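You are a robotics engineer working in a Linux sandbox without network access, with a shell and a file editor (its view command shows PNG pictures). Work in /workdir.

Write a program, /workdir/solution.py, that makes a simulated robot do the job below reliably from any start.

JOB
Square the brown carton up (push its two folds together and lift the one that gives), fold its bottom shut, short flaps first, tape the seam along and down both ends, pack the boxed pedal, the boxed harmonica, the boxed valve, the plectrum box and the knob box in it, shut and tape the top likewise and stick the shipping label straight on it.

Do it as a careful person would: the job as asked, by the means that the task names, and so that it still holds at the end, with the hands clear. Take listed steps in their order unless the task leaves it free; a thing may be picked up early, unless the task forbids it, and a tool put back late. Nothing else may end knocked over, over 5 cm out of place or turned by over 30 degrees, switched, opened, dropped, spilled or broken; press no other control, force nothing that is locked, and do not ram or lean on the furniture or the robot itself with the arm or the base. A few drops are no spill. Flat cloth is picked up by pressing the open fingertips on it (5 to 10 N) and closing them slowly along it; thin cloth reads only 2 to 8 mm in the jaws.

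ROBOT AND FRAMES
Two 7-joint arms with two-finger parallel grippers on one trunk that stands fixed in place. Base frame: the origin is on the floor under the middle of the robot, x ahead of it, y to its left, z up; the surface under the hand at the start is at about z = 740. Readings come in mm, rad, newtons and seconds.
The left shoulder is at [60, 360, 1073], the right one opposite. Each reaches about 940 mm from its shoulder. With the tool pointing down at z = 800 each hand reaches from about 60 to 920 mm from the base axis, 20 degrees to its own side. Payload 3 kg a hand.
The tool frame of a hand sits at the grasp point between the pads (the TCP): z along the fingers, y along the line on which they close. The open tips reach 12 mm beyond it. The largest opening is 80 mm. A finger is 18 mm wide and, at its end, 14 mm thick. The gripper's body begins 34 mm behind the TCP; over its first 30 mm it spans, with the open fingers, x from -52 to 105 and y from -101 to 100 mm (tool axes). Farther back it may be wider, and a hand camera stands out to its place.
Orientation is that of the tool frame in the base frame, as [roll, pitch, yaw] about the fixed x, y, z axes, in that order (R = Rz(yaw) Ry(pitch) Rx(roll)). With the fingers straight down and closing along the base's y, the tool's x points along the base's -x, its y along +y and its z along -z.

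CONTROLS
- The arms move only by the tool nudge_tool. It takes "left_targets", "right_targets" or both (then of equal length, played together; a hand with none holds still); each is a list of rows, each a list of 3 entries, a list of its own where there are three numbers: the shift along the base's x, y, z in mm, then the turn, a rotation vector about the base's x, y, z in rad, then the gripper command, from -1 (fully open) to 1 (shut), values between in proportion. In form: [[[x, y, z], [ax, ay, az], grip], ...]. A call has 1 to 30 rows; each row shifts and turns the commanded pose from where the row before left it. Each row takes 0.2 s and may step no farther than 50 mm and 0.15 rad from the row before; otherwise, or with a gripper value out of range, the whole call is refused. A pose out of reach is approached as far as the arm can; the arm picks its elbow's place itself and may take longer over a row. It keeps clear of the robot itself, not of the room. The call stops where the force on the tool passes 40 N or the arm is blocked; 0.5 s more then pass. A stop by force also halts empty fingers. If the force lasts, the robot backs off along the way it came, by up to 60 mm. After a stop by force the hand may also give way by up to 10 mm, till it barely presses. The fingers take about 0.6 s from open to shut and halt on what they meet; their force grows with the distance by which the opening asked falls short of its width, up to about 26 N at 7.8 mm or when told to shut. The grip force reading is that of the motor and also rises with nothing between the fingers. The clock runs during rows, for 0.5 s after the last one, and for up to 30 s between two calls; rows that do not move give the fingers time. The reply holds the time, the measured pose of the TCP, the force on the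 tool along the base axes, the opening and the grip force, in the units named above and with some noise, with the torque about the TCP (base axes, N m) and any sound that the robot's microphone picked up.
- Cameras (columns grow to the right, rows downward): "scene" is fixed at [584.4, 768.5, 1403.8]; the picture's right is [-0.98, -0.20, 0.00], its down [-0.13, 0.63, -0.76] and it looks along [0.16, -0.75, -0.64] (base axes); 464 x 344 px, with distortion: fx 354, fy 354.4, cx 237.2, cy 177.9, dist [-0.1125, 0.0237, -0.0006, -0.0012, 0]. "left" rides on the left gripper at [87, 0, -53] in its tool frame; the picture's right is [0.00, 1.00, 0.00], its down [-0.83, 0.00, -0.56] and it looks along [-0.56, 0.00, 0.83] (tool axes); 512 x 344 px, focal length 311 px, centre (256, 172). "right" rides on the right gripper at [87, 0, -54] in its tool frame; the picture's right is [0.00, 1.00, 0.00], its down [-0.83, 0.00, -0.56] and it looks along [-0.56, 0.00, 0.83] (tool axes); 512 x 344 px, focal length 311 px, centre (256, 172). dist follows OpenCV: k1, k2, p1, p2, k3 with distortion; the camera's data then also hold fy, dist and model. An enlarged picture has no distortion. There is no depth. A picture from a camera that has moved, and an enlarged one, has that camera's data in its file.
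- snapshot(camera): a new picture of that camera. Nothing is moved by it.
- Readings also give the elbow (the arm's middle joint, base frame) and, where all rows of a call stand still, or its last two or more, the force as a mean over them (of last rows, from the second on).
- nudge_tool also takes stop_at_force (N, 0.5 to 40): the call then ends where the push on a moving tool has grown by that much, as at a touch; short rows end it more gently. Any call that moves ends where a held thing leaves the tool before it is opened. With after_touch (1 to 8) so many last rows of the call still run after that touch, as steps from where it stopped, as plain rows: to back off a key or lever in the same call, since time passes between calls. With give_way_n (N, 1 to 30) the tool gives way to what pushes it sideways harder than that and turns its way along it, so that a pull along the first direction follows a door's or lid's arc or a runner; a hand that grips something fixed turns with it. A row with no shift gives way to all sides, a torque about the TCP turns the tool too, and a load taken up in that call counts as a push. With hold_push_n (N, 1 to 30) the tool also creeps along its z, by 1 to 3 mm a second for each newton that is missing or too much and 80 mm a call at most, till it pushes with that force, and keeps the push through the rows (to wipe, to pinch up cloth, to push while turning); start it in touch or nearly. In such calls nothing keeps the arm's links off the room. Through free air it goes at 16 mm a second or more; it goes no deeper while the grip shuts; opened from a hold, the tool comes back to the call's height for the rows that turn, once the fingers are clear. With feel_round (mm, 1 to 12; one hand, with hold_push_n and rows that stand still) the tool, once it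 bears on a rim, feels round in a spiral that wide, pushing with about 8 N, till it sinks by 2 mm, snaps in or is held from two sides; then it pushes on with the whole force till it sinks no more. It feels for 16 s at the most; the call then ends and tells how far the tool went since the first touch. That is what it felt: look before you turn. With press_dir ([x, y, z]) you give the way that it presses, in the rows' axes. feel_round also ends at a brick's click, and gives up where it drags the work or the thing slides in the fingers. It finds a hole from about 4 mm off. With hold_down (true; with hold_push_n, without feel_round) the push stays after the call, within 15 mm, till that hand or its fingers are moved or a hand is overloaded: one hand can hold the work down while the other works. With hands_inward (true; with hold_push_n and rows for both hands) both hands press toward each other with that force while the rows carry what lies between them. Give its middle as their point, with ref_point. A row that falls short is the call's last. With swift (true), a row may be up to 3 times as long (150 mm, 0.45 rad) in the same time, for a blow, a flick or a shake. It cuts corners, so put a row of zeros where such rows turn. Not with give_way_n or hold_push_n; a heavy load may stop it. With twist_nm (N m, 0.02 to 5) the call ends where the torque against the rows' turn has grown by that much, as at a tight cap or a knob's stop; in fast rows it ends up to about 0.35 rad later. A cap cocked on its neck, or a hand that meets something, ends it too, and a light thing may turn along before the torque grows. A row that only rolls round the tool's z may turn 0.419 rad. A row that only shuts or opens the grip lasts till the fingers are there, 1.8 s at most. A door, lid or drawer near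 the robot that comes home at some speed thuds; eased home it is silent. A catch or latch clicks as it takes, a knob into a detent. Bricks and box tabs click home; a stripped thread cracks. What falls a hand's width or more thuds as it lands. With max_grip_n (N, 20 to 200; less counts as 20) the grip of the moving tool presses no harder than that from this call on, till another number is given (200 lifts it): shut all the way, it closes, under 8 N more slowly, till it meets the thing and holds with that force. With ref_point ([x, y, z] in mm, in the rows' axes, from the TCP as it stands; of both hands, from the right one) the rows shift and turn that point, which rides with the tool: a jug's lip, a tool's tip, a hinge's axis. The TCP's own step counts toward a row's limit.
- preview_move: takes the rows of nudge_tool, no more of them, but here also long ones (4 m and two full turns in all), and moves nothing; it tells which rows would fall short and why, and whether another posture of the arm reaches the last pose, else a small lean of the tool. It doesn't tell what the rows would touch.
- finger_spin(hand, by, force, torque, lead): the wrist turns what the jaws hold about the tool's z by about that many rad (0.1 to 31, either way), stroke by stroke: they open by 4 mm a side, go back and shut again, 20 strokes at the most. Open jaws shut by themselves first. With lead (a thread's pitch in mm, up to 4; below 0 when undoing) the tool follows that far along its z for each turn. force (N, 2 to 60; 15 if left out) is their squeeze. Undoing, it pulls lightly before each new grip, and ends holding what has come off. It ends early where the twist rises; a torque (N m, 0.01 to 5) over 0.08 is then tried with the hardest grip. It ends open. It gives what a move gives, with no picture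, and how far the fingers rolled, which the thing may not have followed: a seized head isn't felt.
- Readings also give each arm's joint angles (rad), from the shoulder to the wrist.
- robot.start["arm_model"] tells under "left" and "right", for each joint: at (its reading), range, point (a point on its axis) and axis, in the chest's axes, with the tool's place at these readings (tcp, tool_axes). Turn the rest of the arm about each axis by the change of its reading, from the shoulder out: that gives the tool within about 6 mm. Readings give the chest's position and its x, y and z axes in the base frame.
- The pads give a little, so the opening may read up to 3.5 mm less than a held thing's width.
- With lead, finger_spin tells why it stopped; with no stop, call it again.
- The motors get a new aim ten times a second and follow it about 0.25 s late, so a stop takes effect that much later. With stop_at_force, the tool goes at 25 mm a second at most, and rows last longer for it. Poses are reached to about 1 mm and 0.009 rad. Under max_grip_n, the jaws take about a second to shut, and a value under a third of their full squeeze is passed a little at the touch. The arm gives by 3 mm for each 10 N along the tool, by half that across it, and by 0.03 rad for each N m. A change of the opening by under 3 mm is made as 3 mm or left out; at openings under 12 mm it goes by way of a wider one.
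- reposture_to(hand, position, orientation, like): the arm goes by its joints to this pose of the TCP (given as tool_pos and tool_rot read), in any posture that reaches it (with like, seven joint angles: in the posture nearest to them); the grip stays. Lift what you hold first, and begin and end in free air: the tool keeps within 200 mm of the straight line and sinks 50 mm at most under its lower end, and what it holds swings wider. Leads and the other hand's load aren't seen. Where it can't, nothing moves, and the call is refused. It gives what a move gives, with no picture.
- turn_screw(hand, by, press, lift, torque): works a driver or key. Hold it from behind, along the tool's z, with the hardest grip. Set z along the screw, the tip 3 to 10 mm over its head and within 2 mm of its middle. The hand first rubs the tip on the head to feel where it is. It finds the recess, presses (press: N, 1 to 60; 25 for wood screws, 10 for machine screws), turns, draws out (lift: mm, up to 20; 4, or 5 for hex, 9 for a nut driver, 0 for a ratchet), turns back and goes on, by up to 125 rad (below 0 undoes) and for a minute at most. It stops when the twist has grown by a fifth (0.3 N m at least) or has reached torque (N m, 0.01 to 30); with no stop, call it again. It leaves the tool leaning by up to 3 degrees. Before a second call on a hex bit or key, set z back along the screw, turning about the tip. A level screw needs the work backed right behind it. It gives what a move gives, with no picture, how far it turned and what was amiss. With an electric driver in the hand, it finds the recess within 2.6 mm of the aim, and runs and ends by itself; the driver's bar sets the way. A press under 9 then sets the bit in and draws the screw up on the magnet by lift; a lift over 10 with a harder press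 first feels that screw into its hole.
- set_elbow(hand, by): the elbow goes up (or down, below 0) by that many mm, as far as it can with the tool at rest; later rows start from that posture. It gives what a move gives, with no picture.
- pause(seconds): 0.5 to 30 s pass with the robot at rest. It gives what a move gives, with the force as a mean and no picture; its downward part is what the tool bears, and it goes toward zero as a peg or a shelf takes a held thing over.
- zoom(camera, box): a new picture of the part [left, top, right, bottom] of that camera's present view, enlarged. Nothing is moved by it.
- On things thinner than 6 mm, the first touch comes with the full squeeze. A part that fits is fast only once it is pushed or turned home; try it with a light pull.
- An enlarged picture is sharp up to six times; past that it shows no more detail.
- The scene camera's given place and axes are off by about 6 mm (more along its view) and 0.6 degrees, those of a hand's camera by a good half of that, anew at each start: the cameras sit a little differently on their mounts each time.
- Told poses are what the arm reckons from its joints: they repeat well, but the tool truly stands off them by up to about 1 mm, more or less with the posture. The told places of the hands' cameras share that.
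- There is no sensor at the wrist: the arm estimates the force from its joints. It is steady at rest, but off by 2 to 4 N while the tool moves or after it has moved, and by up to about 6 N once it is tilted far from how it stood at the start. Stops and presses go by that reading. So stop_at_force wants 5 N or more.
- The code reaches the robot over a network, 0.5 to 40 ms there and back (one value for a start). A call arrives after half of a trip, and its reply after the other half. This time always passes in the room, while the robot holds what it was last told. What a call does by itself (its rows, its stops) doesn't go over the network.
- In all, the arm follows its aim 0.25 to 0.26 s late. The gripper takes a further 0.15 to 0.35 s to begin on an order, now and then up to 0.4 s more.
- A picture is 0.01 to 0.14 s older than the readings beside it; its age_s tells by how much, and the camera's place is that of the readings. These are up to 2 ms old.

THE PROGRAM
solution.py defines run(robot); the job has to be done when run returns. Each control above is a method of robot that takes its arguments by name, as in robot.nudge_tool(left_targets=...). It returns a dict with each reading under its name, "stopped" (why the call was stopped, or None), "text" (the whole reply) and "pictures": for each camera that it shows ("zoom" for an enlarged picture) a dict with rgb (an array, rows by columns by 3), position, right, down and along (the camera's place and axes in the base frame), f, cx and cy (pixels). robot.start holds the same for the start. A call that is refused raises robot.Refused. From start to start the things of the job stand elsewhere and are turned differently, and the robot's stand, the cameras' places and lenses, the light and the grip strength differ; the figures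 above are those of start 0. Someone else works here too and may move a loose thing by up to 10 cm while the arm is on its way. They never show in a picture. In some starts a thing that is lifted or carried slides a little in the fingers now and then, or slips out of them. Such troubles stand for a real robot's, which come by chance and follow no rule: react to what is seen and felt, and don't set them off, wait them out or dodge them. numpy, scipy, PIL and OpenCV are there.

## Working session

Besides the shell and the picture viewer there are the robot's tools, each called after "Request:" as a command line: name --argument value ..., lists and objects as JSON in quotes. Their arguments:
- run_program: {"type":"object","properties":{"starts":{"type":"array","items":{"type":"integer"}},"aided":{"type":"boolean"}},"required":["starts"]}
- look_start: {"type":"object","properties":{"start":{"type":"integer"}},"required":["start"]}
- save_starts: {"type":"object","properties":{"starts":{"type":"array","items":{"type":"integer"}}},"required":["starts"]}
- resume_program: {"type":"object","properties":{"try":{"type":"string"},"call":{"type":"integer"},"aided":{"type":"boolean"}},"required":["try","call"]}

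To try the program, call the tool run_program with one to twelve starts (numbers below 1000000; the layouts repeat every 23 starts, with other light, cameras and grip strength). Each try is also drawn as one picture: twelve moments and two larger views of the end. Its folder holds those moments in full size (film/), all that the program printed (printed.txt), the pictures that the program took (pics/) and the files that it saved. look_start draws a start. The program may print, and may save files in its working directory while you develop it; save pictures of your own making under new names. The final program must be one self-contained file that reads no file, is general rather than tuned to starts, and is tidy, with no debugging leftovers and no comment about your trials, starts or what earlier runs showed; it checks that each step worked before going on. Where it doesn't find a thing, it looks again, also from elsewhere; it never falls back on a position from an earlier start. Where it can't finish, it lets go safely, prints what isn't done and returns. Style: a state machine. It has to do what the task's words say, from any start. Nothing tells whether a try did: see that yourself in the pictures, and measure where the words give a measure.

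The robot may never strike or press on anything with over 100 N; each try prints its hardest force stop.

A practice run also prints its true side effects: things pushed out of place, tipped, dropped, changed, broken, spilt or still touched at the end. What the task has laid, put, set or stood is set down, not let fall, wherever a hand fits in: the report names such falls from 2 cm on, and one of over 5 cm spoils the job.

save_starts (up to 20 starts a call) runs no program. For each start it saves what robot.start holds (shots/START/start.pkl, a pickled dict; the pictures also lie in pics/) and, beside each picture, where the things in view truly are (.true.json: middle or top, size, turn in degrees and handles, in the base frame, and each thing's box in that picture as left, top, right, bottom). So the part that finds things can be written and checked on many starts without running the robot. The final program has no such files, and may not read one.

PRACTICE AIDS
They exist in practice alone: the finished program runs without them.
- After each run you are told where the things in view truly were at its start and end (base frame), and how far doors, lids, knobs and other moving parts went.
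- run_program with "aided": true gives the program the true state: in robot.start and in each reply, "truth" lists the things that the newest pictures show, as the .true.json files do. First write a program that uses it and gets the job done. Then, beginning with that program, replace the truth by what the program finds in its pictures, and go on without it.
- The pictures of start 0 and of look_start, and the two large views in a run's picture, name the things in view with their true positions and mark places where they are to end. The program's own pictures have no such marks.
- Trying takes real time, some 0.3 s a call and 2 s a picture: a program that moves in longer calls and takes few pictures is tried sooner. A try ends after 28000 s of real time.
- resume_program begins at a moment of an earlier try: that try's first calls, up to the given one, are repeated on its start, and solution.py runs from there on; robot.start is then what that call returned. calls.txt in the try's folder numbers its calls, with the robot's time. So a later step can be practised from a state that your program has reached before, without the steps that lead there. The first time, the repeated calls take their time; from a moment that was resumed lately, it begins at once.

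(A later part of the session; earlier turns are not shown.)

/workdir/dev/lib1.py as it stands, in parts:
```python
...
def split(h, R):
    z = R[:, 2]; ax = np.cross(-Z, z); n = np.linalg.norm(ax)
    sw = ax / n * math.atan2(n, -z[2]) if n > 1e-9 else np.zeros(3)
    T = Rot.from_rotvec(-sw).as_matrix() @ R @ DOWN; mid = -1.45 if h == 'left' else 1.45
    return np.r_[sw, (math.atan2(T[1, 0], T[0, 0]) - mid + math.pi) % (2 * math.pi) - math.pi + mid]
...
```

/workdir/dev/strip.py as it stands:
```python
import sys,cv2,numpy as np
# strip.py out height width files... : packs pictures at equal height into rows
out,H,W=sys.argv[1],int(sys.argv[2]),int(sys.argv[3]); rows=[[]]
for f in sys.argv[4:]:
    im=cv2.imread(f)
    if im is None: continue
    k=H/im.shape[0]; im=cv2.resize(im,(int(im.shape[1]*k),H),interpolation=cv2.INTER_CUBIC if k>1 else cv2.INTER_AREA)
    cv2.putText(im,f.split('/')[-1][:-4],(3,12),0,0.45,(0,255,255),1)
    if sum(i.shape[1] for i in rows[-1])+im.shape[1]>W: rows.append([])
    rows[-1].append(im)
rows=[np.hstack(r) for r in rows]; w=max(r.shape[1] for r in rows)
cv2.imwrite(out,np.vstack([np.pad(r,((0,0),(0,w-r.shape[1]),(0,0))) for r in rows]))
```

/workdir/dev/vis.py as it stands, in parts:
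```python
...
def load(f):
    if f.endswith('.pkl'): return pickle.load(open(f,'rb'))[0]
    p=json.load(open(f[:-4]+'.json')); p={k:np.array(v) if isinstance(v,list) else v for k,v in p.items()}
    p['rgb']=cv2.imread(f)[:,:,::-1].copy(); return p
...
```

View /workdir/tmp/a.png

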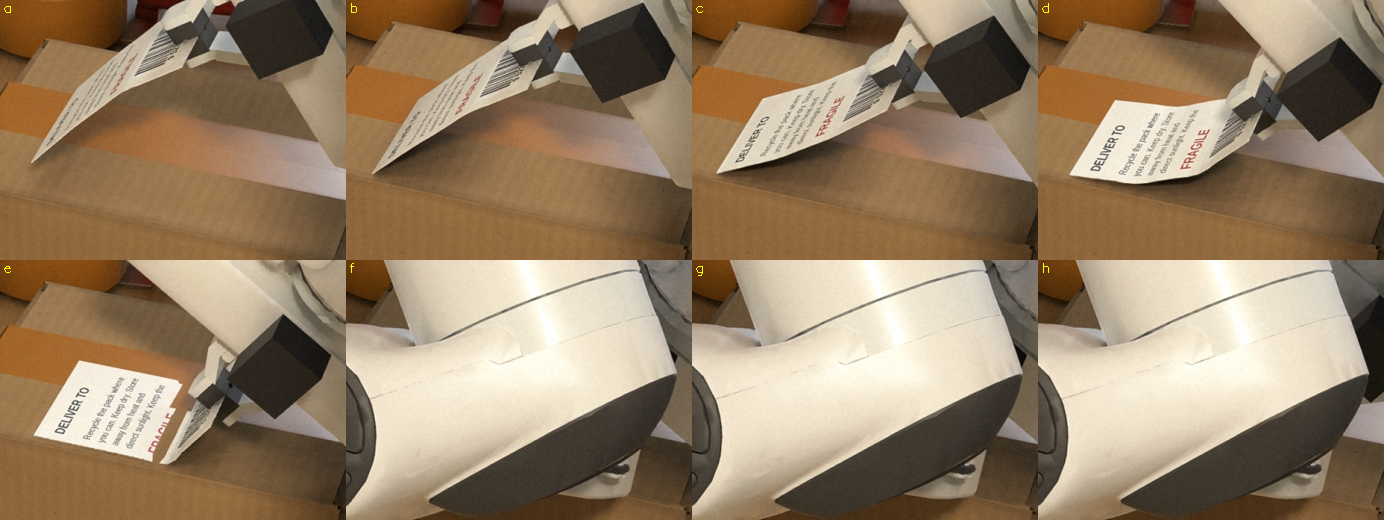

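View /workdir/tmp/b.png

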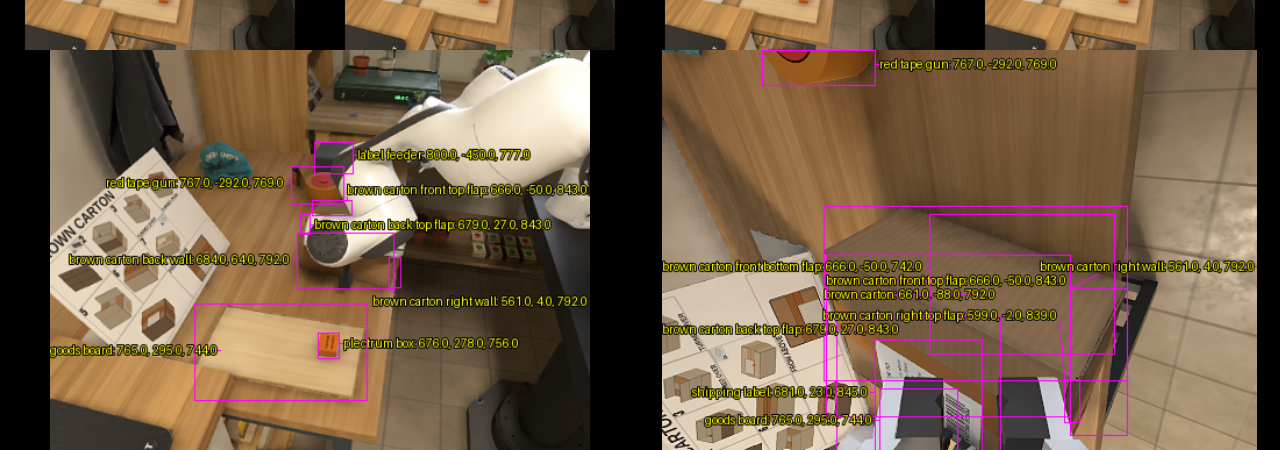

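```bash
cd /workdir
cat > tmp/gaps.py <<'E'
import pickle,numpy as np
L=pickle.load(open('dev/layouts.pkl','rb'))
def R(a): a=np.radians(a); return np.array([[np.cos(a),-np.sin(a)],[np.sin(a),np.cos(a)]])
def boxd(P,c,yaw,half):
    d=np.abs((P-c)@R(yaw))-half; return np.linalg.norm(np.maximum(d,0),axis=-1)+np.minimum(d.max(-1),0)
for s in range(23):
    l=L[s]; c=l['brown carton']; o=np.array(c['centre'][:2]); Q=R(c['yaw']+90); B,A=Q[:,0],Q[:,1]
    out='%2d yaw %4d'%(s,c['yaw']+90)
    if 'goods board' in l:
        g=l['goods board']; out+=' L'+''.join('%4d'%boxd(o+111*A+b*B,np.array(g['centre'][:2]),g['yaw'],np.array([85,155])) for b in (-30,0,30))
    else: out+=' '*14
    if 'red tape gun' in l:
        g=l['red tape gun']; G=R(g['yaw']); gc=np.array(g['centre'][:2]); roll=gc+G@[40,11]
        out+='  R'+''.join('%4d'%min(np.linalg.norm(o-261*A+b*B-roll)-55,boxd(o-261*A+b*B,gc+G@[-87,-14],g['yaw'],np.array([65,11]))) for b in (-40,-20,0,20,40))
        out+='  grip x %d'%(gc+G@[-42,-17])[0]
        if 'label feeder' in l: f=l['label feeder']; out+='  feeder rel %s %d'%(((np.array(f['centre'][:2])-gc)@G).round(),f['yaw']+90)
    out+='  '+' '.join('%s(%d,%d,%d)'%(n.split()[-1][:3] if n.startswith('boxed') else n[:3],*l[n]['centre'][:2],l[n]['yaw']) for n in ('boxed pedal','knob box') if n in l)
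    print(out)
E
python3 tmp/gaps.py; python3 dev/strip.py tmp/a.png 230 1560 shots/{1,2,3,4,5,7,8,9,10,12,13,16,20,21,22}/pics/*scene.png
```

```text
 0 yaw    2 L  56  55  54  R  62  46  32  19  11  grip x 728  feeder rel [  30. -160.] 0  ped(875,295,-90) kno(655,253,-90)
 1 yaw   11 L  66  57  48  R  26  29  35  46  59  grip x 659  ped(586,286,84) kno(809,307,84)
 2 yaw   -4 L  29  30  31  R  62  47  33  23  16  grip x 643  ped(816,240,-92) kno(595,204,-92)
 3 yaw    8 L  61  57  52  R  24  12   5   4  10  grip x 670  ped(825,295,-90) kno(605,253,-90)
 4 yaw   -7 L  42  47  51  R  73  56  40  26  14  grip x 671  feeder rel [  -5. -165.] -12  ped(809,396,-88) kno(591,346,-88)
 5 yaw    1 L  22  23  23  R  32  28  30  35  45  grip x 641  ped(836,298,-88) kno(618,250,-88)
 6 yaw    1 L  45  44  43  R  64  51  39  31  27  grip x 640  ped(645,253,89) kno(866,289,89)
 7 yaw   17 L  66  56  45  R   9  18  30  46  62  grip x 651  ped(836,237,-94) kno(614,209,-94)
 8 yaw    1 L  23  22  20  R  29  25  26  31  41  grip x 651  feeder rel [  42. -185.] -15  ped(830,284,-92) kno(609,248,-92)
 9 yaw    8                R  21  11   5   5  12  grip x 660  feeder rel [ 109. -149.] 0  ped(851,386,-94) kno(629,358,-94)
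10 yaw    7 L  21  25  28  R  44  32  23  19  21  grip x 639  ped(629,279,103) kno(834,368,103)
11 yaw    0 L  54  54  53  R  49  33  18   7   1  grip x 706  ped(858,344,-91) kno(638,305,-91)
12 yaw  -24 L  84  96 108  R 112 103  95  87  79  grip x 678  ped(820,224,-90) kno(600,181,-90)
13 yaw  -17                R 103  97  92  86  81  grip x 735  feeder rel [ -48. -167.] -28  ped(681,239,97) kno(894,307,97)
14 yaw    0                R  78  63  51  41  35  grip x 678  ped(655,336,86) kno(878,360,86)
15 yaw  -12 L  40  46  51  R  92  84  66  49  32  grip x 647  ped(814,290,-91) kno(593,253,-91)
16 yaw   -5 L  47  49  50  R  76  77  78  65  49  grip x 667  ped(866,195,-92) kno(644,163,-92)
17 yaw    0 L  56  56  57  R  78  63  51  41  35  grip x 678  ped(824,274,-89) kno(604,230,-89)
18 yaw   -6 L  36  40  44  R  83  66  50  36  24  grip x 685  ped(824,299,-88) kno(605,250,-88)
19 yaw   -3 L  43  40  37  R  90  83  66  50  36  grip x 728  feeder rel [  71. -168.] 22  ped(837,327,-99) kno(613,321,-99)
20 yaw   -1 L  30  30  30  ped(846,236,-91) kno(625,197,-91)
21 yaw   14 L  40  33  26  R  38  33  33  37  44  grip x 683  ped(842,182,-90) kno(621,142,-90)
22 yaw    4 L  25  23  21  ped(823,297,-90) kno(604,255,-90)
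```

View /workdir/tmp/a.png

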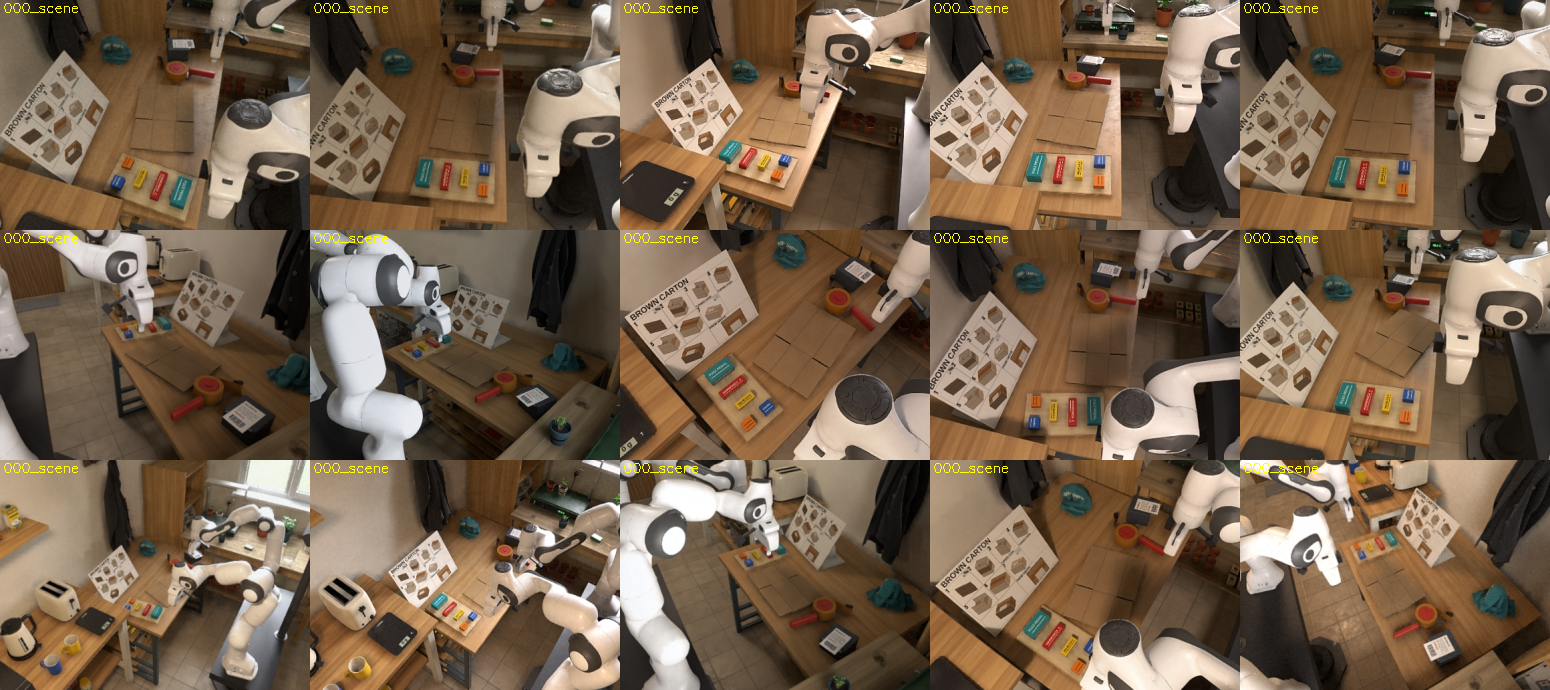

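```bash
cd /workdir
cut -c1-150 runs/010_start0/printed.txt; cut -c1-150 runs/011_start0/printed.txt; cut -c1-130 runs/031_start0/printed.txt | head -14; python3 -c "
import pickle,numpy as np
s=pickle.load(open('shots/0/start.pkl','rb')); print(np.round(s['arm_model']['left']['range'],2).tolist()); print(np.round(s['arm_model']['right']['range'],2).tolist())
for i in (1,3,7,8,13,16,20,22):
    s=pickle.load(open('shots/%d/start.pkl'%i,'rb')); print(i,s['left_tool_pos'],s['right_tool_pos'],s['left_tool_rot'],s['chest position'])
print(s['pictures']['left'].keys())"
```

```text
t7 l p[739. 162. 755.] e14 F[-0. 23.  4.] o40.0 r p[ 731. -226.  757.] e15 F[ -2. -25.  -0.] o0.0 
t10 r p[ 730. -224.  777.] e15 F[  1. -24.  -2.] o0.0 
t14 l p[736. 164. 754.] e3 F[ 1.  4. -1.] o40.0 r p[ 728. -154.  881.] e4 F[-1. -6. -3.] o0.0 
> s60 t14 ([741, 41, 742], -88.0, 0) bw=119 lw=61
> rel t19 ([740, 40, 742], -88.0, 0) bw=161 lw=19
t24 l p[624.  -0. 763.] e1 F[-0. -0. -3.] o0.0 
t25 l p[625.  -0. 757.] e0 F[-0.  0.  0.] o0.0 stopped in row 4 (left hand): the force on the tool changed by as much as was asked; the c
t26 l p[624.  -2. 757.] e5 F[ 2. -0. 10.] o0.0 
t31 r p[724. -76. 908.] e6 F[-4. -4.  6.] o0.0 
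> o90 t31 ([738, 49, 742], -87.0, 0) bw=92 lw=88
t33 r p[719.   4. 888.] e8 F[-6.  1.  9.] o0.0 
> o120 t33 ([738, 49, 742], -87.0, 0) bw=60
> rel120 t38 ([738, 49, 742], -87.0, 0) bw=123 lw=57 rw=57
> later t38 ([738, 49, 742], -87.0, 0) bw=123 lw=57 rw=57
t53 r p[731.   2. 881.] e1 F[-0. -2. -2.] o0.0 
> again t57 ([738, 49, 742], -87.0, 0) bw=119 lw=61 rw=61
t61 r p[731.   2. 881.] e1 F[-2. -4. -1.] o0.0 
> dwell t86 ([738, 49, 742], -87.0, 0) bw=106 lw=74 rw=74
t91 r p[733.  30. 854.] e10 F[ -2. -12.  13.] o0.0 
> top140 t91 ([740, 57, 742], -85.0, 0) bw=45 lw=135
> rel140 t96 ([740, 57, 742], -85.0, 0) bw=97 lw=83
t102 r p[736.  41. 850.] e0 F[-1. -3.  3.] o0.0 stopped in row 21 (right hand): the force on the tool passed its limit at 40 N (the readin
> top160 t102 ([743, 71, 742], -83.0, 0) bw=45 lw=135
> rel160 t108 ([743, 72, 742], -83.0, 0) bw=92 lw=88
> moved t128 ([715, -12, 742], -90.0, 0) bw=92 lw=88 rw=88
t129 l p[716. 123. 844.] e2 F[2. 0. 0.] o59.6 r p[ 714. -154.  845.] e1 F[-2. -1. -3.] o59.6 
t131 l p[716. 112. 844.] e5 F[ 1. 10.  2.] o59.6 r p[ 715. -143.  845.] e5 F[-3. -9. -3.] o59.6 
t133 l p[726. 113. 919.] e5 F[ 1. 10. -1.] o59.6 r p[ 724. -143.  920.] e5 F[-3. -8. -3.] o59.6 
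> mid t133 None bw=90 lw=90 rw=90
t135 l p[726. 113. 919.] e5 F[-1. 10. -0.] o59.6 r p[ 725. -143.  920.] e5 F[-4. -9. -2.] o59.6 
> t1 t135 ([674, -14, 830], -90.0, 30) bw=90 lw=90 rw=90
t138 l p[726. 112. 919.] e5 F[ 0. 12.  2.] o59.6 r p[ 725. -143.  920.] e6 F[-3. -8. -2.] o59.6 
> t2 t138 ([637, -14, 867], -90.0, 60) bw=90 lw=90 rw=90
t140 l p[725. 112. 919.] e5 F[ 1. 10.  1.] o59.6 r p[ 725. -143.  919.] e5 F[-4. -7. -2.] o59.6 
> t3 t140 ([623, -14, 918], -91.0, 90) bw=90 lw=90 rw=90
t142 l p[727. 113. 866.] e5 F[ 1. 10.  8.] o59.6 r p[ 726. -142.  868.] e6 F[-4. -9.  5.] o59.6 
t143 l p[724. 137. 865.] e1 F[ 2. -0.  1.] o59.6 r p[ 724. -167.  866.] e1 F[-2.  1. -2.] o59.6 
> down t143 ([623, -14, 866], -91.0, 90) bw=90 lw=90 rw=90
[[-2.86, 2.86], [-1.73, 1.73], [-2.86, 2.86], [0.1, 3.04], [-2.86, 2.86], [-0.58, 3.12], [-3.65, 2.08]]
[[-2.86, 2.86], [-1.73, 1.73], [-2.86, 2.86], [0.1, 3.04], [-2.86, 2.86], [-0.58, 3.12], [-3.65, 2.08]]
1 [500.2, 332.2, 978.6] [569.3, -199.4, 1007.6] [-3.14, 0.0, 3.14] [-0.2, 0.0, 1073.0]
3 [493.1, 301.8, 1067.2] [478.4, -80.3, 983.4] [-3.14, 0.0, -3.14] [0.1, 0.0, 1072.9]
7 [601.9, 331.9, 1060.2] [523.9, -135.5, 1002.1] [-3.14, 0.0, 3.14] [-0.1, 0.1, 1073.0]
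8 [601.3, 342.4, 1051.5] [479.5, -73.3, 1038.5] [3.141, 0.0, 3.142] [-0.1, 0.1, 1072.9]
13 [494.3, 292.1, 1028.9] [622.5, -262.9, 1020.0] [3.142, -0.002, 3.14] [0.1, 0.2, 1073.2]
16 [479.2, 200.6, 1055.2] [521.2, -152.6, 986.9] [3.141, 0.0, -3.142] [0.1, -0.1, 1073.1]
20 [627.9, 258.2, 1052.1] [554.9, -123.2, 1078.2] [3.142, -0.002, 3.141] [0.1, 0.1, 1072.7]
22 [584.1, 339.6, 1015.6] [407.0, -53.7, 1065.4] [-3.142, 0.0, 3.14] [0.1, -0.0, 1073.1]
dict_keys(['position', 'right', 'down', 'along', 'f', 'cx', 'cy', 'age_s', 'rgb'])
```

```bash
cd /workdir && ls -la . dev tmp | head -150
```

```text
.:
total 72
drwxr-xr-x  9 agent agent  4096 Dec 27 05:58 .
drwxr-xr-x 22 root  root   4096 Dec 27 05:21 ..
drwxr-xr-x  2 agent agent  4096 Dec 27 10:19 __pycache__
drwxr-xr-x  2 agent agent  4096 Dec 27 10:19 dev
drwxr-xr-x  2 agent agent  4096 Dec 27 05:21 pics
drwxr-xr-x 57 agent agent  4096 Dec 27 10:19 runs
drwxr-xr-x 42 agent agent  4096 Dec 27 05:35 shots
-rw-r--r--  1 agent agent 23471 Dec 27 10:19 solution.py
drwxr-xr-x  3 agent agent  4096 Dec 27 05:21 start0
drwxr-xr-x  2 agent agent  4096 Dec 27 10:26 tmp

dev:
total 288
drwxr-xr-x 2 agent agent  4096 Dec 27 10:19 .
drwxr-xr-x 9 agent agent  4096 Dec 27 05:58 ..
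-rw-r--r-- 1 agent agent  2035 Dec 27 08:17 ana.py
-rw-r--r-- 1 agent agent   951 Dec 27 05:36 e1.py
-rw-r--r-- 1 agent agent  1538 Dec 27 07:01 e10.py
-rw-r--r-- 1 agent agent  1337 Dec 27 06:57 e11.py
-rw-r--r-- 1 agent agent  1151 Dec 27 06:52 e12.py
-rw-r--r-- 1 agent agent  1758 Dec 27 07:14 e13.py
-rw-r--r-- 1 agent agent   841 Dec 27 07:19 e14.py
-rw-r--r-- 1 agent agent  1935 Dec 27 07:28 e15.py
-rw-r--r-- 1 agent agent  1512 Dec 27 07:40 e16.py
-rw-r--r-- 1 agent agent  1142 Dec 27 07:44 e17.py
-rw-r--r-- 1 agent agent   600 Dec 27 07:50 e18.py
-rw-r--r-- 1 agent agent   578 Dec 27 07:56 e19.py
-rw-r--r-- 1 agent agent   669 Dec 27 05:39 e2.py
-rw-r--r-- 1 agent agent   480 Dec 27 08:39 e20.py
-rw-r--r-- 1 agent agent   866 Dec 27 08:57 e21.py
-rw-r--r-- 1 agent agent   430 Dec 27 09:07 e22.py
-rw-r--r-- 1 agent agent  1736 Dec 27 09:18 e23.py
-rw-r--r-- 1 agent agent  1255 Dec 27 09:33 e24.py
-rw-r--r-- 1 agent agent   368 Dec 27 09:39 e25.py
-rw-r--r-- 1 agent agent   618 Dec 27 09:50 e26.py
-rw-r--r-- 1 agent agent  1037 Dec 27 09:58 e27.py
-rw-r--r-- 1 agent agent   671 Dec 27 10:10 e28.py
-rw-r--r-- 1 agent agent  1601 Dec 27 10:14 e29.py
-rw-r--r-- 1 agent agent  1413 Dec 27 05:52 e3.py
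-rw-r--r-- 1 agent agent  1930 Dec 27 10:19 e30.py
-rw-r--r-- 1 agent agent   368 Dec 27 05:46 e4.py
-rw-r--r-- 1 agent agent  1572 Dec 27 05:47 e5.py
-rw-r--r-- 1 agent agent  1599 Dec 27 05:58 e6.py
-rw-r--r-- 1 agent agent  1298 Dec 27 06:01 e7.py
-rw-r--r-- 1 agent agent  2065 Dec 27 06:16 e8.py
-rw-r--r-- 1 agent agent  1703 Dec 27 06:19 e8b.py
-rw-r--r-- 1 agent agent  2184 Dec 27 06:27 e9.py
-rw-r--r-- 1 agent agent  3693 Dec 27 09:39 fake.py
-rw-r--r-- 1 agent agent  4144 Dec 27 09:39 kin.py
-rw-r--r-- 1 agent agent 83921 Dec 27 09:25 layouts.pkl
-rw-r--r-- 1 agent agent  4720 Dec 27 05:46 lib0.py
-rw-r--r-- 1 agent agent  6998 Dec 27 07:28 lib1.py
-rw-r--r-- 1 agent agent  2671 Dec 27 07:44 lib2.py
-rw-r--r-- 1 agent agent 11598 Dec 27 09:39 lib3.py
-rwxr-xr-x 1 agent agent   243 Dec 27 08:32 m.sh
-rwxr-xr-x 1 agent agent   141 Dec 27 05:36 mk.sh
-rw-r--r-- 1 agent agent   678 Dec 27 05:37 mont.py
-rw-r--r-- 1 agent agent   681 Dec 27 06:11 strip.py
-rw-r--r-- 1 agent agent   274 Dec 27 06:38 tail.py
-rw-r--r-- 1 agent agent  1665 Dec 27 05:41 vis.py

tmp:
total 11104
drwxr-xr-x 2 agent agent    4096 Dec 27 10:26 .
drwxr-xr-x 9 agent agent    4096 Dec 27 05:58 ..
-rw-r--r-- 1 agent agent 1834377 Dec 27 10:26 a.png
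-rw-r--r-- 1 agent agent  773292 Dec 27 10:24 b.png
-rw-r--r-- 1 agent agent     368 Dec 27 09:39 e.py
-rw-r--r-- 1 agent agent 2502543 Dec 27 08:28 edge.png
-rw-r--r-- 1 agent agent     651 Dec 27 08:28 edge.py
-rw-r--r-- 1 agent agent    1740 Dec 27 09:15 fit.py
-rw-r--r-- 1 agent agent    1174 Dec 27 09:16 fit2.py
-rw-r--r-- 1 agent agent    1148 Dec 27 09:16 fit3.py
-rw-r--r-- 1 agent agent    1205 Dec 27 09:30 fit4.py
-rw-r--r-- 1 agent agent    1292 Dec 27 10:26 gaps.py
-rw-r--r-- 1 agent agent     690 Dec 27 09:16 lay.py
-rw-r--r-- 1 agent agent 3075148 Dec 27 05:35 m0.png
-rw-r--r-- 1 agent agent 3131308 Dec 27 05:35 m1.png
-rw-r--r-- 1 agent agent    5192 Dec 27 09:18 s.pkl
```

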